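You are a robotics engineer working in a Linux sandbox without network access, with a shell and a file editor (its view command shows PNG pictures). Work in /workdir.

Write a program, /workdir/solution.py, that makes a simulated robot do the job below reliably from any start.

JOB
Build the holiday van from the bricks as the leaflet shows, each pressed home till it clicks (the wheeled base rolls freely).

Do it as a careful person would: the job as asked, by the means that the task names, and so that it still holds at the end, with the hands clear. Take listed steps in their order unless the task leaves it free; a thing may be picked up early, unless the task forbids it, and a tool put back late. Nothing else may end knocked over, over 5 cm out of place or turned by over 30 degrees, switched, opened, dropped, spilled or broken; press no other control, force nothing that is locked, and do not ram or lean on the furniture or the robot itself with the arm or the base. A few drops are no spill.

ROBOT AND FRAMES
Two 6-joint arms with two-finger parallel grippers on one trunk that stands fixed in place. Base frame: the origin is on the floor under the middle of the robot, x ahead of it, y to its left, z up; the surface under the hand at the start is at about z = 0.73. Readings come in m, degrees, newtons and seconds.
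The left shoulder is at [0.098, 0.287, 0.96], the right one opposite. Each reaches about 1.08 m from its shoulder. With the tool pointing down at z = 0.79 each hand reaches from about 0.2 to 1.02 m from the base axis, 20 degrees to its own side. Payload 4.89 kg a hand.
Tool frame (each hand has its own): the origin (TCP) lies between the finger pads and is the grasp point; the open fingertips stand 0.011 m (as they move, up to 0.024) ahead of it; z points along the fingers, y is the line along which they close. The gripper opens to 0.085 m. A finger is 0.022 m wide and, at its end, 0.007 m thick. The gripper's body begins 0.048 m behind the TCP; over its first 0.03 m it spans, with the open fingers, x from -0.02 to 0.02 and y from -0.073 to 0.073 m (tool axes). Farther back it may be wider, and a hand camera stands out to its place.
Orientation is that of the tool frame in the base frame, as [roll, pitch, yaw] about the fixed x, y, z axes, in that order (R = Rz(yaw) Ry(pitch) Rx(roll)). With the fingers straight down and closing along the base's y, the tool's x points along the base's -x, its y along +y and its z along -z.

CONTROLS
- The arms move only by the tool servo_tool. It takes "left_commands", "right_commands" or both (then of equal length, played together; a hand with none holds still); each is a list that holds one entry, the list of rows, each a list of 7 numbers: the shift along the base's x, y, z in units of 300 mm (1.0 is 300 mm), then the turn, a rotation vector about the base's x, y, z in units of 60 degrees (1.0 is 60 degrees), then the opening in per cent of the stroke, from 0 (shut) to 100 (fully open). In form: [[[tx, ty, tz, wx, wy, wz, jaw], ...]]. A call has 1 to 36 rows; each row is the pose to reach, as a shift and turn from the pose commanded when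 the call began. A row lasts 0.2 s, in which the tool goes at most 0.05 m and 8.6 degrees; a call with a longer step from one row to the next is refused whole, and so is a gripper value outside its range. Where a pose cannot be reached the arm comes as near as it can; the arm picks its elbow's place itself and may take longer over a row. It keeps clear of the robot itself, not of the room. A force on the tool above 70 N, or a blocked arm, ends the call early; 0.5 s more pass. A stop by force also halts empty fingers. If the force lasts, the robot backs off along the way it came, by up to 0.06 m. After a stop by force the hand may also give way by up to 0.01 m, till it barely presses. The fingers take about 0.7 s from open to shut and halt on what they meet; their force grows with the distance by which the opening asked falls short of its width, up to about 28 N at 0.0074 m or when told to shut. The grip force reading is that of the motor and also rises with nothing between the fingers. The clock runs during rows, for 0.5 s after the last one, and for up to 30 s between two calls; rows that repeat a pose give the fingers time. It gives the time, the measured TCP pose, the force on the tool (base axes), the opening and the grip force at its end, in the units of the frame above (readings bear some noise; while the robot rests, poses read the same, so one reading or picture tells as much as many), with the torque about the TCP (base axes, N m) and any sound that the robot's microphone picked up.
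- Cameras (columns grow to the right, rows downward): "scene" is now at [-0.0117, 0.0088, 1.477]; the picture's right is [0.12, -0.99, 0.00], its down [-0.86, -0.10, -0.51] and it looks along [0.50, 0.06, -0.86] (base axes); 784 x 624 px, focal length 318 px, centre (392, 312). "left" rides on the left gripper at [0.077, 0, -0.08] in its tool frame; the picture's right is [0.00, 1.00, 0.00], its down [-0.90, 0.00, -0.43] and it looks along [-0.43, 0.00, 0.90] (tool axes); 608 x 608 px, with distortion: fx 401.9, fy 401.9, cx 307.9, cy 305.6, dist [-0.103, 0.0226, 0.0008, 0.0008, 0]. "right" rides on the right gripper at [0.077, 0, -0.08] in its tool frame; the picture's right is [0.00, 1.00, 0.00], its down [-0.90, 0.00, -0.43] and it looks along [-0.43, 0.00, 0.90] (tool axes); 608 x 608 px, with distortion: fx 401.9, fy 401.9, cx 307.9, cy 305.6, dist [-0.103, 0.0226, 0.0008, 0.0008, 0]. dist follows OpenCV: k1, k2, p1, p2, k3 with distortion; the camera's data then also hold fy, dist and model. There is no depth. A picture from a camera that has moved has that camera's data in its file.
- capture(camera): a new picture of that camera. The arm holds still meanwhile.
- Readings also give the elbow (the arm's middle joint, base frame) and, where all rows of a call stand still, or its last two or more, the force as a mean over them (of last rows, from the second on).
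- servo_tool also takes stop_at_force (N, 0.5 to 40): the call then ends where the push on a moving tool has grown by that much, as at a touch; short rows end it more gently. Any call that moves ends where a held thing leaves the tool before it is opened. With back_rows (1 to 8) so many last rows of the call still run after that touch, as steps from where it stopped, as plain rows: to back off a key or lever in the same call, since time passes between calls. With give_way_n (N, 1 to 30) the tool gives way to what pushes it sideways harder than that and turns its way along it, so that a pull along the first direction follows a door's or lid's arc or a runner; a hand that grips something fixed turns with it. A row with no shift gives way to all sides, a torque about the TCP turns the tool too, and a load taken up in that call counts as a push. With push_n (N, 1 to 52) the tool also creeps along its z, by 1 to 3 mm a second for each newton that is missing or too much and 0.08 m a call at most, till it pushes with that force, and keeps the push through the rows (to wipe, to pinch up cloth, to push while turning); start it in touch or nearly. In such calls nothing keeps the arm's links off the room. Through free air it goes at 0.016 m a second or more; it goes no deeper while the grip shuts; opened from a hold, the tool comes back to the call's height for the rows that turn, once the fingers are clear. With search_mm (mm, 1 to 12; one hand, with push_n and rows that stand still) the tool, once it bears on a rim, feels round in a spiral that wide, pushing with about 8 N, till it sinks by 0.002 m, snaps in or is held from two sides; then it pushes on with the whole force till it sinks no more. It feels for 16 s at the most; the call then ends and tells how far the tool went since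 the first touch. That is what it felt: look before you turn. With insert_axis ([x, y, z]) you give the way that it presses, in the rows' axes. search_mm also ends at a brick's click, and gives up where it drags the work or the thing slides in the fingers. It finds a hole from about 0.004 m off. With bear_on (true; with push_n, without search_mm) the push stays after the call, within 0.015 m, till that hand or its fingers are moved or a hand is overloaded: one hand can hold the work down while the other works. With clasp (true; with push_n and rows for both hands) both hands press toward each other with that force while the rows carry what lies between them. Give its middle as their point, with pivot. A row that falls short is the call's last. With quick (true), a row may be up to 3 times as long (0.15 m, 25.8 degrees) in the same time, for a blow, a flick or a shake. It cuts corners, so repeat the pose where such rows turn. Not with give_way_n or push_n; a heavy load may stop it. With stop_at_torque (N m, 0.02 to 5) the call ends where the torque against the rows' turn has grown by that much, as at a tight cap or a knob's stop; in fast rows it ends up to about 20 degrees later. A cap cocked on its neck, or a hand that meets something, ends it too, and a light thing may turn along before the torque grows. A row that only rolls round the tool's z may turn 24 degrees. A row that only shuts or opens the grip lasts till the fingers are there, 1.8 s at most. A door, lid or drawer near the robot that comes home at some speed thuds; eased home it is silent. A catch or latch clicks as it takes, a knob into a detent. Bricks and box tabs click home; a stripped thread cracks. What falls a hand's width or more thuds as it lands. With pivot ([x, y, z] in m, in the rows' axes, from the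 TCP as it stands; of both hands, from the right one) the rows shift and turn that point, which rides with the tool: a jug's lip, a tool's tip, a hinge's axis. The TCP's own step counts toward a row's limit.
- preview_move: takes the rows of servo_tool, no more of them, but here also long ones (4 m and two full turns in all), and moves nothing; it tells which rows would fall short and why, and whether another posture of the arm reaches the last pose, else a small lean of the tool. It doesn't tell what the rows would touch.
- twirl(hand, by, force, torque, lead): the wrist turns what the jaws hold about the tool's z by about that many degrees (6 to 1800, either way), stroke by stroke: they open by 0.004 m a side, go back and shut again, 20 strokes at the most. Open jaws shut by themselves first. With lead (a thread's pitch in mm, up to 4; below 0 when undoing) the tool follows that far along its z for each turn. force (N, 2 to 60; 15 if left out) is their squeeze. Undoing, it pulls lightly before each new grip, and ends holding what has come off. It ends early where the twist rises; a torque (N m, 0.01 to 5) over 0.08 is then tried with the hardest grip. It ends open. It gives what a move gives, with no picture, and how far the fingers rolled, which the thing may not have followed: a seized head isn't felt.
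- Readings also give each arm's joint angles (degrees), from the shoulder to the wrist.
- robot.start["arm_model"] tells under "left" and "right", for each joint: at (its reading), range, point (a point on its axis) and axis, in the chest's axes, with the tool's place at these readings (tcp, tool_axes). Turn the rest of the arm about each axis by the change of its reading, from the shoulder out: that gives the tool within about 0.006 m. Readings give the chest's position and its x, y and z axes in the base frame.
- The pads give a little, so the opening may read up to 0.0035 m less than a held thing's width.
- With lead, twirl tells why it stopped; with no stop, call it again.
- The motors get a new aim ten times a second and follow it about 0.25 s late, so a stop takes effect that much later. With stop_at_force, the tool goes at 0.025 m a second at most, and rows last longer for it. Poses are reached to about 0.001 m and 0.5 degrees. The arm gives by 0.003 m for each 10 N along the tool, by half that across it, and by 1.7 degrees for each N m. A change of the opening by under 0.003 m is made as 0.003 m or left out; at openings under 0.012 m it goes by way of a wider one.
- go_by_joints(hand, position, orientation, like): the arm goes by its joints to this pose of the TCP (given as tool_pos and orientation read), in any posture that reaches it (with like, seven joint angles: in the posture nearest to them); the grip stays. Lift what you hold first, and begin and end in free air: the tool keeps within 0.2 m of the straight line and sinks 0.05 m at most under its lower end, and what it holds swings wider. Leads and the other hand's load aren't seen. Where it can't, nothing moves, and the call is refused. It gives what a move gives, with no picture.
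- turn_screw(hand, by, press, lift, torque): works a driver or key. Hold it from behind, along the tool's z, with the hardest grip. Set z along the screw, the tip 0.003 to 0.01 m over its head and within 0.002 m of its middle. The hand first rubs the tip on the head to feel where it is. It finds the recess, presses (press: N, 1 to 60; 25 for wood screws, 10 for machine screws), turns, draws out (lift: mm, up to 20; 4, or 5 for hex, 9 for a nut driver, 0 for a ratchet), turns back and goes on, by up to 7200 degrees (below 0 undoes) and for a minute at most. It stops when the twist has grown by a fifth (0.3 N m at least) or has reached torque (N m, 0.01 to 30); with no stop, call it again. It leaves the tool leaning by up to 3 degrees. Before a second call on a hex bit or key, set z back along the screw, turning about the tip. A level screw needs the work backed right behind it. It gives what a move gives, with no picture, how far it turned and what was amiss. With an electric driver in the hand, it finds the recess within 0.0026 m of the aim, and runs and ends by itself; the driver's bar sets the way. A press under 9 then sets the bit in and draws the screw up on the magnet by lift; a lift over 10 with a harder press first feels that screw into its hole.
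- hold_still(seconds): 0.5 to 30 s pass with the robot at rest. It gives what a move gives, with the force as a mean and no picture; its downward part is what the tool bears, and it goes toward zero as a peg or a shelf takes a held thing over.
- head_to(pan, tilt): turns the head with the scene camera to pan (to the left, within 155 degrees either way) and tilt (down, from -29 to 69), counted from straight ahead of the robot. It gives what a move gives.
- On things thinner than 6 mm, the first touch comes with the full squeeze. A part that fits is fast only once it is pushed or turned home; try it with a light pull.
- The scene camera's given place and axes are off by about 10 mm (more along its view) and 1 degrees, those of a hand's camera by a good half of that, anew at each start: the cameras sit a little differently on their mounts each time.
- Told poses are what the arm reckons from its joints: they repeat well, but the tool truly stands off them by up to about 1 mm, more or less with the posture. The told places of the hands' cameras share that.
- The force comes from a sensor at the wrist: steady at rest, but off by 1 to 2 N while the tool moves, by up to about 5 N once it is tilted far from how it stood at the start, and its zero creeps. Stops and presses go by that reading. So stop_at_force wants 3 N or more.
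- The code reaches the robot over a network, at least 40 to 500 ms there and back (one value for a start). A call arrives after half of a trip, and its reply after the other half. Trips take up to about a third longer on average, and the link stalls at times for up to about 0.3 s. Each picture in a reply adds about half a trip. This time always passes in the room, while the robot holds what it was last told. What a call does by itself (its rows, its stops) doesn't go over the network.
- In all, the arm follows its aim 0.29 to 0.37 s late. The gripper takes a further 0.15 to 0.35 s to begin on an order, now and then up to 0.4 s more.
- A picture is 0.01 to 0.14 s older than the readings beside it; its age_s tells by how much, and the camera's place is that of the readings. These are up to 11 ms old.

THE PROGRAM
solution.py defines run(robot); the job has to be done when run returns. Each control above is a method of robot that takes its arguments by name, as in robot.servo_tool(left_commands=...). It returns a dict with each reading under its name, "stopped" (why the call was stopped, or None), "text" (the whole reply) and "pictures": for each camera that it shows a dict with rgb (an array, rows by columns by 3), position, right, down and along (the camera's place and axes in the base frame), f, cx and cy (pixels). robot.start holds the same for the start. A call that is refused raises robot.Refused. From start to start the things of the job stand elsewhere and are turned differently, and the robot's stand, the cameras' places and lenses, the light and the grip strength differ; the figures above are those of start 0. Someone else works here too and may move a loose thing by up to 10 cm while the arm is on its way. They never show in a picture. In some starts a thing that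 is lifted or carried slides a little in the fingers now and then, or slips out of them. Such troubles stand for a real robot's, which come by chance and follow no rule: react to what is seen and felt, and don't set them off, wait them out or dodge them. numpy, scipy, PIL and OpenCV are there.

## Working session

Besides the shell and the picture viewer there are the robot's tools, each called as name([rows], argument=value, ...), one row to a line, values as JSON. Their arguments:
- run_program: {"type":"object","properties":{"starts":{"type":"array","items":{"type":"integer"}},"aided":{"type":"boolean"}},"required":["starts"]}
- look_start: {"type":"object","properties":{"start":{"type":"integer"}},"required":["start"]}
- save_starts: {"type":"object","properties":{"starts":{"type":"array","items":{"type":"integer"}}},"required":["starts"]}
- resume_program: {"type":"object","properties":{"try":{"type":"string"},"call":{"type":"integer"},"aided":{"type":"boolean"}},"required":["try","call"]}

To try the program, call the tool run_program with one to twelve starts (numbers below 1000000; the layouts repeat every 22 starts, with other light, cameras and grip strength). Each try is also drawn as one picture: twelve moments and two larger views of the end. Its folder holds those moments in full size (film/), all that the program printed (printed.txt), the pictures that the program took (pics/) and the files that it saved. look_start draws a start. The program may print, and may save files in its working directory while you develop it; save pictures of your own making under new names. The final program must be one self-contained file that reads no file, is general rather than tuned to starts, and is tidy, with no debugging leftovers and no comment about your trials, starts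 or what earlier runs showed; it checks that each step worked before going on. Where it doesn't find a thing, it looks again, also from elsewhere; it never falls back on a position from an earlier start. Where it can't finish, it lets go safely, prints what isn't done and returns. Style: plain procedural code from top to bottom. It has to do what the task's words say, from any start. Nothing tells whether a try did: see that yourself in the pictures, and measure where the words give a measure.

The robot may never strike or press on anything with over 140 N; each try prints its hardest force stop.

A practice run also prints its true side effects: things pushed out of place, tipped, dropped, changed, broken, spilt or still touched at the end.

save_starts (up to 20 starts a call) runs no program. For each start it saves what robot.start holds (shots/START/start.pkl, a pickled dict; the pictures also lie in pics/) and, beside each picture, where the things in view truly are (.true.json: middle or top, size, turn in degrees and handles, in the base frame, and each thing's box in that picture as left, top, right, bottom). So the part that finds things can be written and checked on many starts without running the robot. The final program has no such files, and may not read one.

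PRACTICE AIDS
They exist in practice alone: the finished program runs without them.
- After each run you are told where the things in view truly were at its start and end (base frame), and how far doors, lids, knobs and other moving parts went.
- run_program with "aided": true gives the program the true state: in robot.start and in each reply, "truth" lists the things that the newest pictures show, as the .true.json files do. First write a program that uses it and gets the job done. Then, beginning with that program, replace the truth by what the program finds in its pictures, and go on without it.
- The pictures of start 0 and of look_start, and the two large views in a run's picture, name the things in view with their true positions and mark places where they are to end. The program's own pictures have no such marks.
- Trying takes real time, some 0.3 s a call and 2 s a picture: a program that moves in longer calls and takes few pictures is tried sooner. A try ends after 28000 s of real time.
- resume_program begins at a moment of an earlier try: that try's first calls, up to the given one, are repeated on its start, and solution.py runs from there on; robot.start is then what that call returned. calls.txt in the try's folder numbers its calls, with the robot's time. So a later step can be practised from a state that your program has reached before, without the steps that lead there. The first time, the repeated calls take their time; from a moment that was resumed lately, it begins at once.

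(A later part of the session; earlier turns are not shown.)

run_program(starts=[90,93,94,96,97,98,100,102,103,104,106,108])

```text
start 90: the program ran to its end; ended at 829 s after 429 calls; force stops 0; side effects: none; picture: runs/021_start90/film.png
truly, at the start (base frame, m): dark grey wheeled base middle [0.653, 0.21, 0.76], turned -46.0 degrees; blue two-by-four brick middle [0.58, -0.076, 0.742], turned -45.0 degrees; blue two-by-four brick middle [0.418, 0.291, 0.754], turned 135.0 degrees; blue two-by-four brick middle [0.521, 0.256, 0.754], turned -95.0 degrees; blue two-by-four sloped brick middle [0.965, -0.2, 0.752], turned 24.0 degrees; blue two-by-four brick middle [0.478, 0.328, 0.754], turned -155.0 degrees; white one-by-four window frame middle [0.383, 0.201, 0.763], turned -117.0 degrees; white one-by-three window frame middle [0.497, 0.188, 0.763], turned -77.0 degrees; white one-by-three window frame middle [0.477, 0.072, 0.763], turned 29.0 degrees; blue two-by-four brick middle [0.857, -0.085, 0.754], turned 87.0 degrees; white three-by-four building plate middle [0.555, 0.035, 0.747], turned 29.0 degrees; white three-by-four building plate middle [0.66, -0.114, 0.747], turned 94.0 degrees; red two-by-two brick middle [0.895, -0.271, 0.75], turned -91.0 degrees; yellow two-by-two brick middle [0.426, 0.389, 0.754], turned 168.0 degrees; green round brick middle [0.829, -0.19, 0.754], turned 16.0 degrees; toy wheel middle [0.647, 0.273, 0.756], turned to -0.0 degrees (shut 0.0, open 360.0)
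truly, at the end (base frame, m): dark grey wheeled base middle [0.662, 0.202, 0.76], turned -46.0 degrees; blue two-by-four brick middle [0.695, 0.168, 0.805], turned -137.0 degrees; blue two-by-four brick middle [0.695, 0.168, 0.786], turned 44.0 degrees; blue two-by-four brick middle [0.651, 0.214, 0.786], turned -136.0 degrees; blue two-by-four sloped brick middle [0.629, 0.237, 0.786], turned 134.0 degrees; blue two-by-four brick middle [0.673, 0.191, 0.786], turned -136.0 degrees; white one-by-four window frame middle [0.645, 0.22, 0.815], turned 43.0 degrees; white one-by-three window frame middle [0.65, 0.18, 0.815], turned -46.0 degrees; blue two-by-four brick middle [0.695, 0.168, 0.824], turned 43.0 degrees; white three-by-four building plate middle [0.69, 0.174, 0.837], turned 43.0 degrees; white three-by-four building plate middle [0.657, 0.208, 0.837], turned -137.0 degrees; red two-by-two brick middle [0.695, 0.168, 0.85], turned -136.0 degrees; yellow two-by-two brick middle [0.673, 0.191, 0.85], turned 133.0 degrees; green round brick middle [0.651, 0.214, 0.85], turned -137.0 degrees
truly, parts that move: toy wheel turns from 0 (shut) to 360 (open) degrees: -0 at the start, -0 to 53.2 on the way, 28 at the end
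The van is built.
built 14 real 1638 s, 429 calls, cpu 148 s, 331 MB

start 93: the program ran to its end; ended at 766 s after 382 calls; force stops 0; side effects: none; picture: runs/021_start93/film.png
truly, at the start (base frame, m): dark grey wheeled base middle [0.656, 0.125, 0.76], turned -91.0 degrees; blue two-by-four brick middle [0.606, -0.275, 0.754], turned 170.0 degrees; blue two-by-four brick middle [0.548, 0.349, 0.754], turned 90.0 degrees; blue two-by-four brick middle [0.433, 0.09, 0.754], turned 123.0 degrees; blue two-by-four sloped brick middle [0.488, -0.08, 0.754], turned -4.0 degrees; blue two-by-four brick middle [0.626, 0.392, 0.754], turned 142.0 degrees; white one-by-four window frame middle [0.479, 0.244, 0.763], turned -166.0 degrees; white one-by-three window frame middle [0.447, 0.387, 0.763], turned -61.0 degrees; white one-by-three window frame middle [0.449, 0.009, 0.763], turned 146.0 degrees; blue two-by-four brick middle [0.603, -0.091, 0.754], turned 58.0 degrees; white three-by-four building plate middle [0.478, 0.167, 0.747], turned -172.0 degrees; white three-by-four building plate middle [0.465, -0.328, 0.747], turned -113.0 degrees; red two-by-two brick middle [0.608, -0.211, 0.754], turned -54.0 degrees; yellow two-by-two brick middle [0.547, 0.27, 0.754], turned 90.0 degrees; green round brick middle [0.58, -0.349, 0.754], turned 62.0 degrees; toy wheel middle [0.617, 0.175, 0.756], turned to -0.0 degrees (shut 0.0, open 360.0)
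truly, at the end (base frame, m): dark grey wheeled base middle [0.65, 0.125, 0.76], turned -91.0 degrees; blue two-by-four brick middle [0.649, 0.077, 0.824], turned -1.0 degrees; blue two-by-four brick middle [0.651, 0.141, 0.786], turned 179.0 degrees; blue two-by-four brick middle [0.65, 0.109, 0.786], turned -1.0 degrees; blue two-by-four sloped brick middle [0.651, 0.173, 0.786], turned 89.0 degrees; blue two-by-four brick middle [0.649, 0.077, 0.805], turned -1.0 degrees; white one-by-four window frame middle [0.651, 0.149, 0.815], turned -1.0 degrees; white one-by-three window frame middle [0.626, 0.118, 0.815], turned 89.0 degrees; blue two-by-four brick middle [0.649, 0.077, 0.786], turned 179.0 degrees; white three-by-four building plate middle [0.649, 0.085, 0.837], turned 179.0 degrees; white three-by-four building plate middle [0.651, 0.133, 0.837], turned -1.0 degrees; red two-by-two brick middle [0.649, 0.077, 0.85], turned 179.0 degrees; yellow two-by-two brick middle [0.65, 0.109, 0.85], turned -1.0 degrees; green round brick middle [0.651, 0.141, 0.85], turned -91.0 degrees
truly, parts that move: toy wheel turns from 0 (shut) to 360 (open) degrees: -0 at the start, -15.4 to 17 on the way, -15.2 at the end
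The van is built.
built 14 real 1514 s, 382 calls, cpu 142 s, 343 MB

start 94: the program ran to its end; ended at 811 s after 417 calls; force stops 0; side effects: none; picture: runs/021_start94/film.png
truly, at the start (base frame, m): dark grey wheeled base middle [0.566, 0.072, 0.76], turned -90.0 degrees; blue two-by-four brick middle [0.5, -0.267, 0.754], turned 137.0 degrees; blue two-by-four brick middle [0.478, 0.33, 0.754], turned 117.0 degrees; blue two-by-four brick middle [0.484, 0.234, 0.754], turned -6.0 degrees; blue two-by-four sloped brick middle [0.536, -0.354, 0.754], turned -80.0 degrees; blue two-by-four brick middle [0.538, 0.298, 0.754], turned 87.0 degrees; white one-by-four window frame middle [0.409, 0.329, 0.763], turned 92.0 degrees; white one-by-three window frame middle [0.338, 0.306, 0.763], turned -179.0 degrees; white one-by-three window frame middle [0.398, 0.025, 0.763], turned -129.0 degrees; blue two-by-four brick middle [0.404, -0.445, 0.748], turned -178.0 degrees; white three-by-four building plate middle [0.464, 0.136, 0.747], turned -88.0 degrees; white three-by-four building plate middle [0.349, -0.232, 0.747], turned 43.0 degrees; red two-by-two brick middle [0.338, -0.056, 0.754], turned 129.0 degrees; yellow two-by-two brick middle [0.336, 0.145, 0.754], turned -97.0 degrees; green round brick middle [0.392, -0.336, 0.754], turned -2.0 degrees; toy wheel middle [0.526, 0.122, 0.756], turned to -0.0 degrees (shut 0.0, open 360.0)
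truly, at the end (base frame, m): dark grey wheeled base middle [0.58, 0.069, 0.76], turned -89.0 degrees; blue two-by-four brick middle [0.579, 0.117, 0.805], turned -179.0 degrees; blue two-by-four brick middle [0.58, 0.053, 0.786], turned 1.0 degrees; blue two-by-four brick middle [0.579, 0.085, 0.786], turned 1.0 degrees; blue two-by-four sloped brick middle [0.581, 0.021, 0.786], turned -89.0 degrees; blue two-by-four brick middle [0.579, 0.117, 0.786], turned -179.0 degrees; white one-by-four window frame middle [0.58, 0.045, 0.814], turned 1.0 degrees; white one-by-three window frame middle [0.556, 0.077, 0.814], turned -89.0 degrees; white one-by-three window frame middle [0.604, 0.078, 0.815], turned -89.0 degrees; blue two-by-four brick middle [0.579, 0.117, 0.824], turned -179.0 degrees; white three-by-four building plate middle [0.579, 0.109, 0.837], turned 1.0 degrees; white three-by-four building plate middle [0.58, 0.061, 0.837], turned 1.0 degrees; red two-by-two brick middle [0.579, 0.117, 0.85], turned -179.0 degrees; yellow two-by-two brick middle [0.58, 0.085, 0.85], turned 1.0 degrees; green round brick middle [0.58, 0.054, 0.85], turned -179.0 degrees
truly, parts that move: toy wheel turns from 0 (shut) to 360 (open) degrees: -0 at the start, -0 to 35.3 on the way, 24.6 at the end
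The window slipped out of the fingers.
The van is built.
built 14 real 1484 s, 417 calls, cpu 134 s, 342 MB

start 96: the program ran to its end; ended at 859 s after 406 calls; force stops 0; side effects: none; picture: runs/021_start96/film.png
truly, at the start (base frame, m): dark grey wheeled base middle [0.561, 0.082, 0.76], turned -91.0 degrees; blue two-by-four brick middle [0.371, -0.082, 0.754], turned 21.0 degrees; blue two-by-four brick middle [0.327, 0.311, 0.753], turned -36.0 degrees; blue two-by-four brick middle [0.537, 0.28, 0.754], turned -33.0 degrees; blue two-by-four sloped brick middle [0.511, -0.368, 0.754], turned 71.0 degrees; blue two-by-four brick middle [0.521, 0.361, 0.754], turned -162.0 degrees; white one-by-four window frame middle [0.319, 0.231, 0.76], turned 149.0 degrees; white one-by-three window frame middle [0.394, 0.353, 0.763], turned 72.0 degrees; white one-by-three window frame middle [0.318, -0.002, 0.76], turned -14.0 degrees; blue two-by-four brick middle [0.34, -0.352, 0.754], turned -157.0 degrees; white three-by-four building plate middle [0.459, 0.146, 0.747], turned -89.0 degrees; white three-by-four building plate middle [0.38, -0.202, 0.747], turned -45.0 degrees; red two-by-two brick middle [0.537, -0.115, 0.754], turned 56.0 degrees; yellow two-by-two brick middle [0.441, 0.289, 0.754], turned 39.0 degrees; green round brick middle [0.505, -0.263, 0.754], turned -43.0 degrees; spider plant middle [0.94, 0.636, 1.106], turned -90.0 degrees
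truly, at the end (base frame, m): dark grey wheeled base middle [0.567, 0.084, 0.76], turned -91.0 degrees; blue two-by-four brick middle [0.566, 0.036, 0.786], turned -1.0 degrees; blue two-by-four brick middle [0.566, 0.036, 0.824], turned 179.0 degrees; blue two-by-four brick middle [0.566, 0.068, 0.786], turned 179.0 degrees; blue two-by-four sloped brick middle [0.567, 0.132, 0.786], turned 89.0 degrees; blue two-by-four brick middle [0.567, 0.1, 0.786], turned -1.0 degrees; white one-by-four window frame middle [0.567, 0.108, 0.815], turned -1.0 degrees; white one-by-three window frame middle [0.543, 0.076, 0.814], turned -91.0 degrees; blue two-by-four brick middle [0.566, 0.036, 0.805], turned 179.0 degrees; white three-by-four building plate middle [0.566, 0.044, 0.837], turned -1.0 degrees; white three-by-four building plate middle [0.567, 0.092, 0.837], turned -1.0 degrees; red two-by-two brick middle [0.566, 0.036, 0.85], turned -1.0 degrees; yellow two-by-two brick middle [0.566, 0.068, 0.85], turned -91.0 degrees; green round brick middle [0.567, 0.1, 0.85], turned 179.0 degrees
truly, parts that move: toy wheel turns from 0 (shut) to 360 (open) degrees: -0 at the start, -22.3 to 11.4 on the way, -17.7 at the end
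The van is built.
built 14 real 1598 s, 406 calls, cpu 125 s, 326 MB

start 97: the program ran to its end; ended at 774 s after 384 calls; force stops 0; side effects: none; picture: runs/021_start97/film.png
truly, at the start (base frame, m): dark grey wheeled base middle [0.566, 0.122, 0.76], turned -90.0 degrees; blue two-by-four brick middle [0.535, -0.086, 0.754], turned 28.0 degrees; blue two-by-four brick middle [0.317, 0.145, 0.747], turned -86.0 degrees; blue two-by-four brick middle [0.533, 0.253, 0.754], turned 93.0 degrees; blue two-by-four sloped brick middle [0.392, -0.133, 0.754], turned 97.0 degrees; blue two-by-four brick middle [0.538, 0.348, 0.754], turned 87.0 degrees; white one-by-four window frame middle [0.428, 0.339, 0.763], turned 170.0 degrees; white one-by-three window frame middle [0.358, 0.408, 0.763], turned -119.0 degrees; white one-by-three window frame middle [0.401, 0.155, 0.763], turned 112.0 degrees; blue two-by-four brick middle [0.345, -0.21, 0.754], turned -8.0 degrees; white three-by-four building plate middle [0.464, 0.186, 0.747], turned -88.0 degrees; white three-by-four building plate middle [0.342, -0.006, 0.747], turned 126.0 degrees; red two-by-two brick middle [0.426, -0.347, 0.754], turned -75.0 degrees; yellow two-by-two brick middle [0.474, 0.39, 0.754], turned -99.0 degrees; green round brick middle [0.436, -0.226, 0.754], turned -93.0 degrees; toy wheel middle [0.606, 0.171, 0.756], turned to -0.0 degrees (shut 0.0, open 360.0)
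truly, at the end (base frame, m): dark grey wheeled base middle [0.567, 0.125, 0.76], turned -92.0 degrees; blue two-by-four brick middle [0.565, 0.077, 0.786], turned -2.0 degrees; blue two-by-four brick middle [0.566, 0.077, 0.824], turned -2.0 degrees; blue two-by-four brick middle [0.567, 0.109, 0.786], turned -2.0 degrees; blue two-by-four sloped brick middle [0.569, 0.173, 0.786], turned 88.0 degrees; blue two-by-four brick middle [0.568, 0.141, 0.786], turned 178.0 degrees; white one-by-four window frame middle [0.568, 0.149, 0.814], turned 178.0 degrees; white one-by-three window frame middle [0.543, 0.118, 0.815], turned 88.0 degrees; blue two-by-four brick middle [0.565, 0.077, 0.805], turned 178.0 degrees; white three-by-four building plate middle [0.566, 0.085, 0.837], turned -2.0 degrees; white three-by-four building plate middle [0.568, 0.133, 0.837], turned -2.0 degrees; red two-by-two brick middle [0.566, 0.077, 0.85], turned 177.0 degrees; yellow two-by-two brick middle [0.567, 0.109, 0.85], turned 88.0 degrees; green round brick middle [0.568, 0.141, 0.85], turned 88.0 degrees
truly, parts that move: toy wheel turns from 0 (shut) to 360 (open) degrees: -0 at the start, -32.2 to 25 on the way, -10.8 at the end
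The van is built.
built 14 real 1555 s, 384 calls, cpu 133 s, 335 MB

start 98: the program ran to its end; ended at 786 s after 415 calls; force stops 0; side effects: none; picture: runs/021_start98/film.png
truly, at the start (base frame, m): dark grey wheeled base middle [0.666, 0.072, 0.76], turned -90.0 degrees; blue two-by-four brick middle [0.631, -0.291, 0.754], turned 42.0 degrees; blue two-by-four brick middle [0.558, 0.26, 0.754], turned -81.0 degrees; blue two-by-four brick middle [0.5, 0.226, 0.754], turned -97.0 degrees; blue two-by-four sloped brick middle [0.468, -0.025, 0.754], turned 72.0 degrees; blue two-by-four brick middle [0.621, 0.348, 0.754], turned -176.0 degrees; white one-by-four window frame middle [0.44, 0.05, 0.763], turned 44.0 degrees; white one-by-three window frame middle [0.443, 0.39, 0.758], turned -99.0 degrees; white one-by-three window frame middle [0.511, 0.321, 0.763], turned -102.0 degrees; blue two-by-four brick middle [0.49, -0.237, 0.754], turned -27.0 degrees; white three-by-four building plate middle [0.564, 0.136, 0.747], turned -88.0 degrees; white three-by-four building plate middle [0.456, -0.113, 0.747], turned 178.0 degrees; red two-by-two brick middle [0.551, -0.307, 0.754], turned -39.0 degrees; yellow two-by-two brick middle [0.491, 0.149, 0.754], turned -142.0 degrees; green round brick middle [0.625, -0.133, 0.754], turned -15.0 degrees; toy wheel middle [0.626, 0.122, 0.756], turned to -0.0 degrees (shut 0.0, open 360.0)
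truly, at the end (base frame, m): dark grey wheeled base middle [0.658, 0.073, 0.76], turned -93.0 degrees; blue two-by-four brick middle [0.656, 0.025, 0.824], turned -3.0 degrees; blue two-by-four brick middle [0.657, 0.057, 0.786], turned 177.0 degrees; blue two-by-four brick middle [0.656, 0.025, 0.786], turned 177.0 degrees; blue two-by-four sloped brick middle [0.66, 0.121, 0.786], turned 87.0 degrees; blue two-by-four brick middle [0.659, 0.089, 0.786], turned -3.0 degrees; white one-by-four window frame middle [0.659, 0.097, 0.815], turned -3.0 degrees; white one-by-three window frame middle [0.634, 0.066, 0.815], turned 87.0 degrees; blue two-by-four brick middle [0.656, 0.025, 0.805], turned 177.0 degrees; white three-by-four building plate middle [0.656, 0.033, 0.837], turned 177.0 degrees; white three-by-four building plate middle [0.658, 0.081, 0.837], turned 177.0 degrees; red two-by-two brick middle [0.656, 0.025, 0.85], turned -93.0 degrees; yellow two-by-two brick middle [0.657, 0.057, 0.85], turned 87.0 degrees; green round brick middle [0.659, 0.089, 0.85], turned 177.0 degrees
truly, parts that move: toy wheel turns from 0 (shut) to 360 (open) degrees: -0 at the start, -22.4 to 34.2 on the way, -22.4 at the end
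The brick slipped out of the fingers.
The window isn't on yet: it sits askew in the fingers.
The van is built.
built 14 real 1667 s, 415 calls, cpu 148 s, 337 MB

start 100: the program ran to its end; ended at 779 s after 417 calls; force stops 0; side effects: none; picture: runs/021_start100/film.png
truly, at the start (base frame, m): dark grey wheeled base middle [0.666, 0.072, 0.76], turned -90.0 degrees; blue two-by-four brick middle [0.515, -0.184, 0.754], turned -70.0 degrees; blue two-by-four brick middle [0.571, 0.34, 0.754], turned -119.0 degrees; blue two-by-four brick middle [0.633, 0.203, 0.754], turned 93.0 degrees; blue two-by-four sloped brick middle [0.548, -0.416, 0.754], turned -55.0 degrees; blue two-by-four brick middle [0.638, 0.298, 0.754], turned 87.0 degrees; white one-by-four window frame middle [0.576, 0.278, 0.763], turned 179.0 degrees; white one-by-three window frame middle [0.484, 0.384, 0.759], turned 84.0 degrees; white one-by-three window frame middle [0.449, 0.056, 0.763], turned 160.0 degrees; blue two-by-four brick middle [0.628, -0.278, 0.754], turned -132.0 degrees; white three-by-four building plate middle [0.564, 0.136, 0.747], turned -88.0 degrees; white three-by-four building plate middle [0.448, -0.075, 0.747], turned 147.0 degrees; red two-by-two brick middle [0.453, -0.188, 0.754], turned -164.0 degrees; yellow two-by-two brick middle [0.42, 0.303, 0.748], turned -12.0 degrees; green round brick middle [0.621, -0.349, 0.754], turned 120.0 degrees; brick board middle [0.605, -0.03, 0.736], turned -90.0 degrees
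truly, at the end (base frame, m): dark grey wheeled base middle [0.66, 0.083, 0.76], turned -94.0 degrees; blue two-by-four brick middle [0.664, 0.131, 0.805], turned -4.0 degrees; blue two-by-four brick middle [0.659, 0.067, 0.786], turned -4.0 degrees; blue two-by-four brick middle [0.662, 0.099, 0.786], turned 176.0 degrees; blue two-by-four sloped brick middle [0.657, 0.035, 0.786], turned -94.0 degrees; blue two-by-four brick middle [0.664, 0.131, 0.786], turned 176.0 degrees; white one-by-four window frame middle [0.659, 0.059, 0.814], turned -4.0 degrees; white one-by-three window frame middle [0.637, 0.093, 0.814], turned 86.0 degrees; white one-by-three window frame middle [0.685, 0.089, 0.815], turned -94.0 degrees; blue two-by-four brick middle [0.664, 0.131, 0.824], turned -4.0 degrees; white three-by-four building plate middle [0.663, 0.123, 0.837], turned -4.0 degrees; white three-by-four building plate middle [0.66, 0.075, 0.837], turned -4.0 degrees; red two-by-two brick middle [0.664, 0.131, 0.85], turned -94.0 degrees; yellow two-by-two brick middle [0.662, 0.099, 0.85], turned 86.0 degrees; green round brick middle [0.659, 0.067, 0.85], turned -94.0 degrees
truly, parts that move: toy wheel turns from 0 (shut) to 360 (open) degrees: -0 at the start, -43.5 to 20.3 on the way, -26 at the end
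The van is built.
built 14 real 1562 s, 417 calls, cpu 139 s, 342 MB

start 102: the program ran to its end; ended at 933 s after 439 calls; force stops 0; side effects: none; picture: runs/021_start102/film.png
truly, at the start (base frame, m): dark grey wheeled base middle [0.616, 0.072, 0.76], turned -90.0 degrees; blue two-by-four brick middle [0.363, -0.162, 0.747], turned 82.0 degrees; blue two-by-four brick middle [0.505, 0.295, 0.754], turned 91.0 degrees; blue two-by-four brick middle [0.513, 0.383, 0.75], turned -133.0 degrees; blue two-by-four sloped brick middle [0.378, -0.324, 0.752], turned -80.0 degrees; blue two-by-four brick middle [0.584, 0.334, 0.754], turned -87.0 degrees; white one-by-four window frame middle [0.417, 0.217, 0.763], turned 87.0 degrees; white one-by-three window frame middle [0.427, 0.332, 0.763], turned 179.0 degrees; white one-by-three window frame middle [0.472, -0.17, 0.763], turned -14.0 degrees; blue two-by-four brick middle [0.431, -0.24, 0.754], turned 174.0 degrees; white three-by-four building plate middle [0.429, 0.014, 0.747], turned -24.0 degrees; white three-by-four building plate middle [0.57, -0.207, 0.747], turned 82.0 degrees; red two-by-two brick middle [0.577, -0.369, 0.754], turned 92.0 degrees; yellow two-by-two brick middle [0.464, 0.217, 0.754], turned 54.0 degrees; green round brick middle [0.523, -0.117, 0.754], turned 103.0 degrees; toy wheel middle [0.576, 0.122, 0.756], turned to -0.0 degrees (shut 0.0, open 360.0)
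truly, at the end (base frame, m): dark grey wheeled base middle [0.605, 0.089, 0.76], turned -97.0 degrees; blue two-by-four brick middle [0.612, 0.136, 0.824], turned -7.0 degrees; blue two-by-four brick middle [0.607, 0.105, 0.786], turned 173.0 degrees; blue two-by-four brick middle [0.612, 0.136, 0.805], turned 173.0 degrees; blue two-by-four sloped brick middle [0.599, 0.041, 0.786], turned -97.0 degrees; blue two-by-four brick middle [0.612, 0.136, 0.786], turned -7.0 degrees; white one-by-four window frame middle [0.602, 0.065, 0.815], turned -7.0 degrees; white one-by-three window frame middle [0.583, 0.1, 0.815], turned -97.0 degrees; white one-by-three window frame middle [0.63, 0.093, 0.815], turned 83.0 degrees; blue two-by-four brick middle [0.603, 0.073, 0.786], turned -7.0 degrees; white three-by-four building plate middle [0.611, 0.128, 0.837], turned -7.0 degrees; white three-by-four building plate middle [0.604, 0.081, 0.837], turned 173.0 degrees; red two-by-two brick middle [0.612, 0.136, 0.85], turned 172.0 degrees; yellow two-by-two brick middle [0.607, 0.104, 0.85], turned 172.0 degrees; green round brick middle [0.603, 0.073, 0.85], turned -97.0 degrees
truly, parts that move: toy wheel turns from 0 (shut) to 360 (open) degrees: -0 at the start, -36.9 to 37.4 on the way, -14.9 at the end
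The van is built.
built 14 real 1845 s, 439 calls, cpu 127 s, 342 MB

start 103: the program ran to its end; ended at 782 s after 406 calls; force stops 0; side effects: none; picture: runs/021_start103/film.png
truly, at the start (base frame, m): dark grey wheeled base middle [0.608, 0.106, 0.76], turned -90.0 degrees; blue two-by-four brick middle [0.399, -0.342, 0.754], turned 12.0 degrees; blue two-by-four brick middle [0.471, 0.256, 0.754], turned -153.0 degrees; blue two-by-four brick middle [0.585, 0.245, 0.754], turned 97.0 degrees; blue two-by-four sloped brick middle [0.559, -0.318, 0.754], turned 2.0 degrees; blue two-by-four brick middle [0.478, 0.411, 0.751], turned 102.0 degrees; white one-by-four window frame middle [0.41, -0.063, 0.763], turned -6.0 degrees; white one-by-three window frame middle [0.386, 0.193, 0.763], turned -77.0 degrees; white one-by-three window frame middle [0.425, 0.415, 0.759], turned 75.0 degrees; blue two-by-four brick middle [0.574, -0.145, 0.754], turned -42.0 degrees; white three-by-four building plate middle [0.505, 0.168, 0.747], turned -88.0 degrees; white three-by-four building plate middle [0.407, -0.18, 0.747], turned -143.0 degrees; red two-by-two brick middle [0.51, -0.228, 0.754], turned -30.0 degrees; yellow two-by-two brick middle [0.361, 0.031, 0.747], turned 7.0 degrees; green round brick middle [0.497, -0.38, 0.754], turned 60.0 degrees; toy wheel middle [0.567, 0.154, 0.756], turned to -0.0 degrees (shut 0.0, open 360.0)
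truly, at the end (base frame, m): dark grey wheeled base middle [0.627, 0.115, 0.76], turned -93.0 degrees; blue two-by-four brick middle [0.624, 0.067, 0.805], turned 177.0 degrees; blue two-by-four brick middle [0.624, 0.067, 0.786], turned 177.0 degrees; blue two-by-four brick middle [0.626, 0.099, 0.786], turned -3.0 degrees; blue two-by-four sloped brick middle [0.63, 0.163, 0.786], turned 87.0 degrees; blue two-by-four brick middle [0.624, 0.067, 0.824], turned 177.0 degrees; white one-by-four window frame middle [0.628, 0.139, 0.814], turned -3.0 degrees; white one-by-three window frame middle [0.602, 0.108, 0.815], turned -93.0 degrees; white one-by-three window frame middle [0.65, 0.105, 0.814], turned 87.0 degrees; blue two-by-four brick middle [0.628, 0.131, 0.786], turned -3.0 degrees; white three-by-four building plate middle [0.625, 0.075, 0.837], turned -3.0 degrees; white three-by-four building plate middle [0.627, 0.123, 0.837], turned -3.0 degrees; red two-by-two brick middle [0.624, 0.067, 0.85], turned -3.0 degrees; yellow two-by-two brick middle [0.626, 0.099, 0.85], turned -94.0 degrees; green round brick middle [0.628, 0.131, 0.85], turned 177.0 degrees
truly, parts that move: toy wheel turns from 0 (shut) to 360 (open) degrees: -0 at the start, -68.8 to 15.9 on the way, -68.8 at the end
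The green slipped out of the fingers.
The van is built.
built 14 real 1533 s, 406 calls, cpu 113 s, 341 MB

start 104: the program ran to its end; ended at 923 s after 469 calls; force stops 0; side effects: none; picture: runs/021_start104/film.png
truly, at the start (base frame, m): dark grey wheeled base middle [0.616, 0.122, 0.76], turned -90.0 degrees; blue two-by-four brick middle [0.524, -0.087, 0.754], turned -5.0 degrees; blue two-by-four brick middle [0.427, 0.365, 0.754], turned -36.0 degrees; blue two-by-four brick middle [0.563, 0.264, 0.754], turned -163.0 degrees; blue two-by-four sloped brick middle [0.541, -0.251, 0.754], turned 88.0 degrees; blue two-by-four brick middle [0.532, 0.425, 0.753], turned 102.0 degrees; white one-by-four window frame middle [0.489, 0.258, 0.763], turned -101.0 degrees; white one-by-three window frame middle [0.438, 0.015, 0.763], turned -71.0 degrees; white one-by-three window frame middle [0.454, 0.294, 0.763], turned -94.0 degrees; blue two-by-four brick middle [0.404, -0.378, 0.754], turned 111.0 degrees; white three-by-four building plate middle [0.39, 0.1, 0.747], turned 180.0 degrees; white three-by-four building plate middle [0.418, -0.203, 0.747], turned 51.0 degrees; red two-by-two brick middle [0.57, -0.362, 0.754], turned 116.0 degrees; yellow two-by-two brick middle [0.452, 0.124, 0.754], turned -85.0 degrees; green round brick middle [0.436, -0.067, 0.754], turned 80.0 degrees; toy wheel middle [0.576, 0.172, 0.756], turned to -0.0 degrees (shut 0.0, open 360.0)
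truly, at the end (base frame, m): dark grey wheeled base middle [0.633, 0.128, 0.76], turned -94.0 degrees; blue two-by-four brick middle [0.63, 0.08, 0.786], turned 176.0 degrees; blue two-by-four brick middle [0.63, 0.08, 0.805], turned -4.0 degrees; blue two-by-four brick middle [0.632, 0.112, 0.786], turned -4.0 degrees; blue two-by-four sloped brick middle [0.637, 0.176, 0.786], turned 86.0 degrees; blue two-by-four brick middle [0.635, 0.144, 0.786], turned 176.0 degrees; white one-by-four window frame middle [0.635, 0.152, 0.814], turned -4.0 degrees; white one-by-three window frame middle [0.609, 0.122, 0.814], turned -94.0 degrees; blue two-by-four brick middle [0.63, 0.08, 0.824], turned -4.0 degrees; white three-by-four building plate middle [0.63, 0.088, 0.837], turned -4.0 degrees; white three-by-four building plate middle [0.634, 0.136, 0.837], turned 176.0 degrees; red two-by-two brick middle [0.63, 0.08, 0.85], turned -4.0 degrees; yellow two-by-two brick middle [0.632, 0.112, 0.85], turned 176.0 degrees; green round brick middle [0.635, 0.144, 0.85], turned -95.0 degrees
truly, parts that move: toy wheel turns from 0 (shut) to 360 (open) degrees: -0 at the start, -48.7 to 39.9 on the way, -48.7 at the end
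The van is built.
built 14 real 1642 s, 469 calls, cpu 111 s, 335 MB

start 106: the program ran to its end; ended at 1187 s after 525 calls; force stops 0; side effects: none; picture: runs/021_start106/film.png
truly, at the start (base frame, m): dark grey wheeled base middle [0.566, 0.022, 0.76], turned -90.0 degrees; blue two-by-four brick middle [0.513, -0.192, 0.754], turned -69.0 degrees; blue two-by-four brick middle [0.313, 0.216, 0.747], turned 97.0 degrees; blue two-by-four brick middle [0.383, 0.338, 0.747], turned 180.0 degrees; blue two-by-four sloped brick middle [0.418, -0.476, 0.754], turned 171.0 degrees; blue two-by-four brick middle [0.535, 0.328, 0.751], turned 89.0 degrees; white one-by-four window frame middle [0.396, -0.169, 0.763], turned 41.0 degrees; white one-by-three window frame middle [0.358, 0.031, 0.763], turned 76.0 degrees; white one-by-three window frame middle [0.4, -0.04, 0.763], turned 27.0 degrees; blue two-by-four brick middle [0.325, -0.281, 0.751], turned -11.0 degrees; white three-by-four building plate middle [0.527, 0.152, 0.747], turned 32.0 degrees; white three-by-four building plate middle [0.541, -0.352, 0.747], turned 163.0 degrees; red two-by-two brick middle [0.5, -0.448, 0.754], turned 15.0 degrees; yellow two-by-two brick middle [0.423, 0.155, 0.754], turned -159.0 degrees; green round brick middle [0.325, -0.466, 0.748], turned 89.0 degrees; toy wheel middle [0.526, 0.072, 0.756], turned to -0.0 degrees (shut 0.0, open 360.0)
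truly, at the end (base frame, m): dark grey wheeled base middle [0.568, 0.025, 0.76], turned -93.0 degrees; blue two-by-four brick middle [0.567, 0.009, 0.786], turned 178.0 degrees; blue two-by-four brick middle [0.569, 0.041, 0.786], turned 177.0 degrees; blue two-by-four brick middle [0.566, -0.023, 0.805], turned -3.0 degrees; blue two-by-four sloped brick middle [0.57, 0.072, 0.786], turned 87.0 degrees; blue two-by-four brick middle [0.566, -0.023, 0.786], turned 177.0 degrees; white one-by-four window frame middle [0.569, 0.049, 0.815], turned -3.0 degrees; white one-by-three window frame middle [0.544, 0.018, 0.815], turned 87.0 degrees; blue two-by-four brick middle [0.566, -0.023, 0.824], turned -3.0 degrees; white three-by-four building plate middle [0.568, 0.033, 0.837], turned -2.0 degrees; white three-by-four building plate middle [0.566, -0.015, 0.837], turned -3.0 degrees; red two-by-two brick middle [0.566, -0.023, 0.85], turned -92.0 degrees; yellow two-by-two brick middle [0.567, 0.009, 0.85], turned -3.0 degrees; green round brick middle [0.569, 0.041, 0.85], turned 177.0 degrees
truly, parts that move: toy wheel turns from 0 (shut) to 360 (open) degrees: -0 at the start, -41.8 to 16.5 on the way, -15.6 at the end
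The van is built.
built 14 real 2061 s, 525 calls, cpu 200 s, 415 MB

start 108: the program ran to its end; ended at 1086 s after 482 calls; force stops 0; side effects: pressed on foam panel with the arm or base; picture: runs/021_start108/film.png
truly, at the start (base frame, m): dark grey wheeled base middle [0.561, 0.118, 0.76], turned -91.0 degrees; blue two-by-four brick middle [0.482, -0.09, 0.754], turned -132.0 degrees; blue two-by-four brick middle [0.347, 0.344, 0.754], turned -156.0 degrees; blue two-by-four brick middle [0.529, 0.249, 0.754], turned 93.0 degrees; blue two-by-four sloped brick middle [0.328, -0.171, 0.754], turned 105.0 degrees; blue two-by-four brick middle [0.493, 0.431, 0.749], turned 18.0 degrees; white one-by-four window frame middle [0.508, 0.342, 0.763], turned 41.0 degrees; white one-by-three window frame middle [0.313, 0.406, 0.758], turned -173.0 degrees; white one-by-three window frame middle [0.34, 0.069, 0.763], turned 92.0 degrees; blue two-by-four brick middle [0.357, -0.37, 0.754], turned 95.0 degrees; white three-by-four building plate middle [0.438, 0.225, 0.747], turned 133.0 degrees; white three-by-four building plate middle [0.534, -0.283, 0.747], turned 67.0 degrees; red two-by-two brick middle [0.456, -0.394, 0.75], turned -136.0 degrees; yellow two-by-two brick middle [0.389, 0.123, 0.754], turned 74.0 degrees; green round brick middle [0.41, -0.139, 0.754], turned -149.0 degrees; toy wheel middle [0.601, 0.167, 0.756], turned to -0.0 degrees (shut 0.0, open 360.0)
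truly, at the end (base frame, m): dark grey wheeled base middle [0.552, 0.124, 0.76], turned -91.0 degrees; blue two-by-four brick middle [0.553, 0.172, 0.786], turned -1.0 degrees; blue two-by-four brick middle [0.551, 0.108, 0.786], turned 179.0 degrees; blue two-by-four brick middle [0.552, 0.14, 0.786], turned 179.0 degrees; blue two-by-four sloped brick middle [0.551, 0.076, 0.786], turned -91.0 degrees; blue two-by-four brick middle [0.553, 0.172, 0.805], turned -1.0 degrees; white one-by-four window frame middle [0.551, 0.1, 0.815], turned -1.0 degrees; white one-by-three window frame middle [0.528, 0.133, 0.815], turned -92.0 degrees; blue two-by-four brick middle [0.553, 0.172, 0.824], turned -1.0 degrees; white three-by-four building plate middle [0.553, 0.164, 0.837], turned 179.0 degrees; white three-by-four building plate middle [0.552, 0.116, 0.837], turned -1.0 degrees; red two-by-two brick middle [0.553, 0.172, 0.85], turned -1.0 degrees; yellow two-by-two brick middle [0.552, 0.14, 0.85], turned 178.0 degrees; green round brick middle [0.552, 0.108, 0.85], turned -1.0 degrees
truly, parts that move: toy wheel turns from 0 (shut) to 360 (open) degrees: -0 at the start, -25.2 to 21.3 on the way, -25.2 at the end
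The slope isn't on yet: it sits askew in the fingers.
The window slipped out of the fingers.
The van is built.
built 14 real 1961 s, 482 calls, cpu 151 s, 338 MB
```

View /workdir/runs/021_start108/film.png

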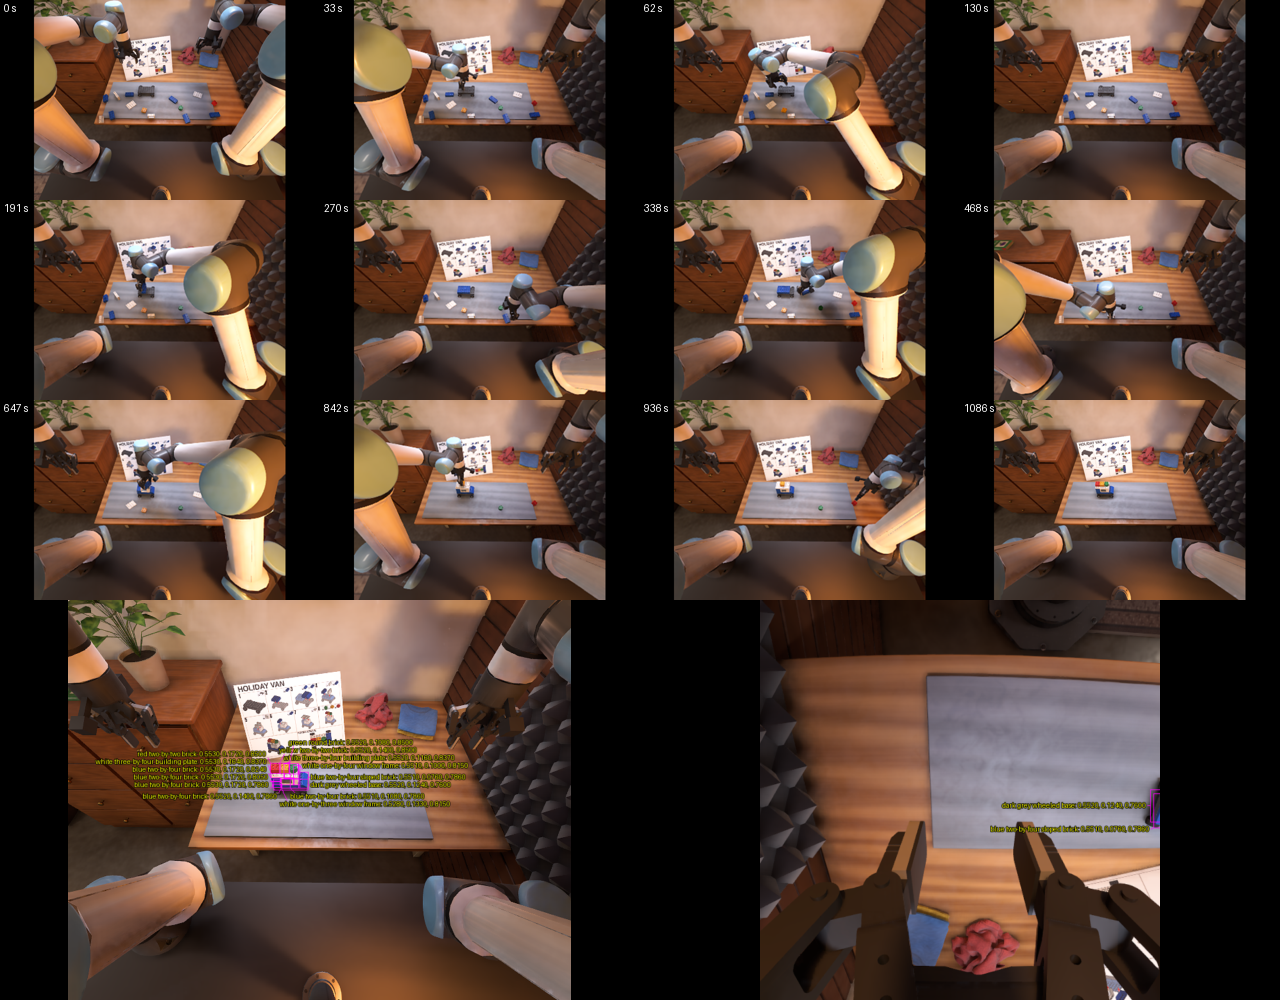

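```bash
cd /workdir; cat runs/021_start108/printed.txt; grep -n "STOP\|short by\|out of reach" runs/021_start108/log.txt | cut -c1-230 | head -30; awk '/ \. [lr] /' runs/021_start108/log.txt | python3 -c "
import sys,re
for l in sys.stdin:
    m=re.search(r'\[([-\d.]+) ([-\d.]+) ([-\d.]+) y([-\d.]+) t([-\d.]+)\]',l)
    if float(m.group(2))<-370 or float(m.group(5))<150: print(l[5:150].strip())
"
```

```text
The slope isn't on yet: it sits askew in the fingers.
The window slipped out of the fingers.
The van is built.
built 14 real 1961 s, 482 calls, cpu 151 s, 338 MB
285: 763 140    . r 21 {'stop_at_force': 5} [552.1 -32.0 760.8 y-151.6 t179.3] [0.01 0.35 0.32] F [-0.6, 0.4, 0.7] w63.6 t336 STOP stopped in row 21 (right hand): the force on the tool changed by as much as was asked; the commande
434:1015 210   . l 9 {'stop_at_force': 5} [574.9 128.5 852.4 y-90.6 t179.6] [ 0.03  0.11 13.89] F [0.1, -0.4, 0.0] w15.2 t482 STOP stopped in row 4 (left hand): the force on the tool changed by as much as was asked; the commanded 
444:1029 217   . l 9 {'stop_at_force': 5} [574.6 128.3 852.4 y-90.6 t179.6] [-0.01 -0.13 13.8 ] F [-0.1, -0.8, 1.0] w15.2 t491 STOP stopped in row 4 (left hand): the force on the tool changed by as much as was asked; the commanded
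459:1053 226   . l 9 {'stop_at_force': 5} [574.5 128.5 852.4 y-91.0 t179.7] [-0.16 -0.26 13.88] F [0.3, -0.7, 0.7] w15.2 t504 STOP stopped in row 4 (left hand): the force on the tool changed by as much as was asked; the commanded 
466:1067 230   . l 9 {'stop_at_force': 5} [575.5 128.4 852.4 y-90.5 t179.7] [ 0.22 -0.09 14.17] F [0.2, -0.2, 0.9] w15.2 t509 STOP stopped in row 3 (left hand): the force on the tool changed by as much as was asked; the commanded 
503:1128 248    . l 15 {'stop_at_force': 6} [325.8 406.3 781.2 y-174.4 t177.1] [ 0.45 -0.    5.99] F [-0.1, -0.5, 0.1] w28.0 t545  row 14 (row 14: the arm would meet the robot's body; short by 0.005 m and 0.0 degrees) 
507:1134 250    . l 12  [477.0 319.4 890.7 y160.8 t166.2] [-64.99  38.25   3.83] F [0.7, 0.3, 0.2] w6.4 t549 STOP stopped in row 9 (left hand): the held thing left the tool; the commanded pose is now the measured one
568:1220 279    . r 15 {'stop_at_force': 6} [358.2 -370.5 777.1 y-174.6 t179.5] [ 0.55 -0.09 14.15] F [0.2, -0.5, 0.2] w74.8 t612 STOP stopped in row 13 (right hand): the force on the tool changed by as much as was asked; the comm
803:1712 396    . r 7  [457.2 -409.9 832.6 y-134.3 t166.1] [ 0.43 14.26 16.73] F [0.0, 0.0, 0.7] w42.8 t866 STOP stopped in row 6 (right hand): the arm was blocked (forearm on something outside); the commanded pose is now the meas
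804:1713 397    . r 3  [457.3 -397.4 831.6 y-134.2 t165.3] [ 0.53 26.76 15.73] F [-0.1, 0.4, 0.2] w42.8 t868 STOP stopped in row 2 (right hand): the arm was blocked (forearm on something outside); the commanded pose is now the mea
815:1725 401    . r 19  [453.8 -396.4 834.4 y153.9 t165.1] [-1.08 25.3   1.08] F [-0.3, 0.6, 1.0] w42.8 t882 STOP stopped in row 9 (right hand): the arm was blocked (forearm on something outside); the commanded pose is now the mea
816:1727 402    . r 17  [452.4 -387.1 830.1 y125.2 t162.7] [-2.24 38.18 15.5 ] F [-0.6, 0.2, 0.7] w42.8 t885 STOP stopped in row 6 (right hand): the arm was blocked (forearm on something outside); the commanded pose is now the mea
826:1733 405    . r 7  [456.3 -410.0 835.1 y137.5 t166.0] [-1.14 16.26 19.73] F [-0.5, 0.8, 0.8] w42.8 t891 STOP stopped in row 6 (right hand): the arm was blocked (forearm on something outside); the commanded pose is now the meas
827:1734 406    . r 3  [456.6 -396.8 833.5 y137.9 t165.0] [-0.84 29.46 18.13] F [-0.5, 0.1, 0.3] w42.8 t893 STOP stopped in row 2 (right hand): the arm was blocked (forearm on something outside); the commanded pose is now the meas
837:1742 409    . r 6  [462.0 -408.1 836.2 y-133.0 t166.2] [-3.24  6.88 18.86] F [-0.3, 0.5, 0.8] w42.8 t901 STOP stopped in row 6 (right hand): the arm was blocked (forearm on something outside); the commanded pose is now the mea
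838:1744 410    . r 2  [461.8 -395.7 833.5 y-132.9 t165.6] [-3.44 19.28 16.16] F [-0.3, -0.1, 1.0] w42.8 t903 STOP stopped in row 2 (right hand): the arm was blocked (forearm on something outside); the commanded pose is now the me
850:1757 415    . r 12  [456.7 -397.8 834.1 y-178.6 t165.9] [-3.19 23.83 18.15] F [-0.5, 0.0, 0.9] w42.8 t921 STOP stopped in row 5 (right hand): the arm was blocked (forearm on something outside); the commanded pose is now the me
851:1759 416    . r 8  [458.6 -391.7 829.3 y-160.3 t164.6] [-1.29 29.93 13.35] F [-0.4, 0.4, 0.8] w42.8 t923 STOP stopped in row 5 (right hand): the arm was blocked (forearm on something outside); the commanded pose is now the mea
862:1769 420    . r 6  [456.3 -391.5 833.5 y47.5 t164.4] [-8.32 25.59 16.73] F [-0.4, 0.2, 0.7] w42.8 t936 STOP stopped in row 6 (right hand): the arm was blocked (forearm on something outside); the commanded pose is now the measu
863:1771 421    . r 2  [458.4 -387.2 828.5 y47.2 t163.7] [-6.22 29.89 11.73] F [-0.4, 0.2, 0.9] w42.8 t938 STOP stopped in row 2 (right hand): the arm was blocked (forearm on something outside); the commanded pose is now the measu
873:1781 424    . r 19  [463.2 -393.1 833.3 y66.2 t164.8] [-7.44 19.66 14.73] F [-0.7, 0.1, 0.7] w42.8 t949 STOP stopped in row 16 (right hand): the arm was blocked (forearm on something outside); the commanded pose is now the mea
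874:1781 425    . r 4  [465.4 -397.6 829.0 y60.4 t163.7] [-5.24 15.16 10.43] F [-0.5, 0.1, 0.9] w42.8 t950 STOP stopped in row 3 (right hand): the arm was blocked (forearm on something outside); the commanded pose is now the measu
884:1789 428    . r 6  [449.0 -413.2 835.5 y135.4 t163.0] [ 0.73  3.9  18.85] F [-0.1, 0.4, 0.3] w42.8 t958 STOP stopped in row 6 (right hand): the arm was blocked (forearm on something outside); the commanded pose is now the meas
885:1790 429    . r 2  [446.5 -411.1 830.6 y135.8 t162.4] [-1.77  6.   13.95] F [-0.5, 0.4, 0.3] w42.8 t959 STOP stopped in row 2 (right hand): the arm was blocked; the commanded pose is now the measured one
906:1829 440    . r 9 {'stop_at_force': 3} [441.1 -264.2 769.0 y-150.1 t170.6] [0.57 0.33 1.96] F [-0.3, 0.0, 0.5] w31.6 t995 STOP stopped in row 8 (right hand): the force on the tool changed by as much as was asked; the commanded
278    . r 4  [357.8 -370.2 818.3 y-174.7 t179.9] [0.15 0.21 0.35] F [-0.7, -0.4, 0.4] w76.0 t609
279    . r 15 {'stop_at_force': 6} [358.2 -370.5 777.1 y-174.6 t179.5] [ 0.55 -0.09 14.15] F [0.2, -0.5, 0.2] w74.8 t612 STOP stopped in row 13 (
280    . r 3  [357.0 -370.5 817.7 y-175.0 t179.3] [-0.65 -0.09 -0.25] F [-0.9, -0.2, -0.3] w74.0 t614
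281    . r 18  [357.6 -371.0 831.0 y67.2 t179.6] [ 0.17 -0.56 -0.36] F [-0.7, -0.2, 0.0] w74.0 t618
282    . r 10  [357.2 -371.0 838.2 y5.0 t179.7] [-0.45 -0.59 -0.39] F [-0.8, -0.3, -0.1] w74.0 t621
394    . r 11  [457.4 -395.2 830.6 y-134.1 t179.7] [-0.4   0.55 -0.16] F [-0.4, -0.2, 0.4] w69.6 t862
396    . r 7  [457.2 -409.9 832.6 y-134.3 t166.1] [ 0.43 14.26 16.73] F [0.0, 0.0, 0.7] w42.8 t866 STOP stopped in row 6 (right hand): the arm wa
397    . r 3  [457.3 -397.4 831.6 y-134.2 t165.3] [ 0.53 26.76 15.73] F [-0.1, 0.4, 0.2] w42.8 t868 STOP stopped in row 2 (right hand): the arm w
398    . r 17  [456.7 -394.5 834.0 y-44.0 t180.0] [-0.01  0.08  0.19] F [-0.1, -0.3, 0.4] w42.8 t872
400    . r 20  [455.7 -408.0 834.5 y-163.8 t169.1] [-0.09  0.1   0.05] F [-0.4, 0.6, 0.9] w42.8 t879
401    . r 19  [453.8 -396.4 834.4 y153.9 t165.1] [-1.08 25.3   1.08] F [-0.3, 0.6, 1.0] w42.8 t882 STOP stopped in row 9 (right hand): the arm w
402    . r 17  [452.4 -387.1 830.1 y125.2 t162.7] [-2.24 38.18 15.5 ] F [-0.6, 0.2, 0.7] w42.8 t885 STOP stopped in row 6 (right hand): the arm w
403    . r 7  [455.7 -394.5 833.2 y135.7 t179.7] [-0.37  0.14  0.17] F [-0.7, 0.2, 0.3] w42.8 t887
405    . r 7  [456.3 -410.0 835.1 y137.5 t166.0] [-1.14 16.26 19.73] F [-0.5, 0.8, 0.8] w42.8 t891 STOP stopped in row 6 (right hand): the arm wa
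406    . r 3  [456.6 -396.8 833.5 y137.9 t165.0] [-0.84 29.46 18.13] F [-0.5, 0.1, 0.3] w42.8 t893 STOP stopped in row 2 (right hand): the arm wa
407    . r 18  [457.1 -394.4 834.3 y-132.5 t179.9] [-0.05  0.8   0.32] F [-0.4, -0.2, 0.5] w42.8 t898
409    . r 6  [462.0 -408.1 836.2 y-133.0 t166.2] [-3.24  6.88 18.86] F [-0.3, 0.5, 0.8] w42.8 t901 STOP stopped in row 6 (right hand): the arm w
410    . r 2  [461.8 -395.7 833.5 y-132.9 t165.6] [-3.44 19.28 16.16] F [-0.3, -0.1, 1.0] w42.8 t903 STOP stopped in row 2 (right hand): the arm
411    . r 19  [458.1 -394.4 833.9 y112.0 t174.8] [-0.39  0.45  0.03] F [-0.2, 0.2, 0.9] w42.8 t908
412    . r 11  [457.1 -394.2 834.3 y47.5 t179.8] [0.45 0.18 0.23] F [-0.4, 0.5, 0.6] w42.8 t912
414    . r 20  [459.0 -412.1 834.6 y166.0 t167.9] [ 0.07  0.07 -0.36] F [-0.6, 0.7, 0.5] w42.8 t918
415    . r 12  [456.7 -397.8 834.1 y-178.6 t165.9] [-3.19 23.83 18.15] F [-0.5, 0.0, 0.9] w42.8 t921 STOP stopped in row 5 (right hand): the arm
416    . r 8  [458.6 -391.7 829.3 y-160.3 t164.6] [-1.29 29.93 13.35] F [-0.4, 0.4, 0.8] w42.8 t923 STOP stopped in row 5 (right hand): the arm w
417    . r 20  [457.2 -394.2 832.8 y79.4 t176.8] [ 0.55  0.59 -0.12] F [-0.6, 0.1, 0.4] w42.8 t929
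418    . r 6  [455.9 -395.2 833.7 y47.7 t180.0] [-0.24  0.4  -0.18] F [-0.2, 0.2, 0.4] w42.8 t931
420    . r 6  [456.3 -391.5 833.5 y47.5 t164.4] [-8.32 25.59 16.73] F [-0.4, 0.2, 0.7] w42.8 t936 STOP stopped in row 6 (right hand): the arm was
421    . r 2  [458.4 -387.2 828.5 y47.2 t163.7] [-6.22 29.89 11.73] F [-0.4, 0.2, 0.9] w42.8 t938 STOP stopped in row 2 (right hand): the arm was
422    . r 17  [456.9 -394.9 833.9 y134.4 t179.7] [0.43 0.53 0.12] F [-0.4, -0.1, 0.4] w42.8 t942
424    . r 19  [463.2 -393.1 833.3 y66.2 t164.8] [-7.44 19.66 14.73] F [-0.7, 0.1, 0.7] w42.8 t949 STOP stopped in row 16 (right hand): the arm w
425    . r 4  [465.4 -397.6 829.0 y60.4 t163.7] [-5.24 15.16 10.43] F [-0.5, 0.1, 0.9] w42.8 t950 STOP stopped in row 3 (right hand): the arm was
426    . r 15  [457.3 -396.0 834.0 y134.3 t179.7] [ 0.31 -0.82  0.06] F [-0.9, 0.0, 0.3] w42.8 t954
428    . r 6  [449.0 -413.2 835.5 y135.4 t163.0] [ 0.73  3.9  18.85] F [-0.1, 0.4, 0.3] w42.8 t958 STOP stopped in row 6 (right hand): the arm wa
429    . r 2  [446.5 -411.1 830.6 y135.8 t162.4] [-1.77  6.   13.95] F [-0.5, 0.4, 0.3] w42.8 t959 STOP stopped in row 2 (right hand): the arm wa
430    . r 20  [453.8 -401.3 832.0 y-107.7 t174.2] [ 0.43 -0.71 -0.73] F [-0.3, 0.1, 0.4] w42.8 t964
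431    . r 11  [456.8 -395.5 832.9 y-45.4 t179.9] [-0.19 -0.44 -0.95] F [-0.4, 0.0, 0.4] w42.8 t968
433    . r 20  [447.3 -406.3 834.6 y-164.2 t167.4] [ 0.57 -0.11 -0.15] F [-0.2, 0.5, 0.5] w42.8 t975
434    . r 12  [441.4 -411.9 818.1 y135.4 t160.8] [-0.04 -0.08  0.26] F [-0.2, 0.9, 0.6] w42.8 t978
435    . r 15 {'stop_at_force': 6} [449.3 -396.0 765.7 y135.4 t160.8] [ 0.14 -0.58 -0.21] F [-0.6, 0.5, 0.7] w42.8 t982
436    . r 1  [449.3 -396.0 765.7 y135.4 t160.8] [ 0.09 -0.35 -0.13] F [-0.5, 0.3, 0.6] w31.6 t984
```

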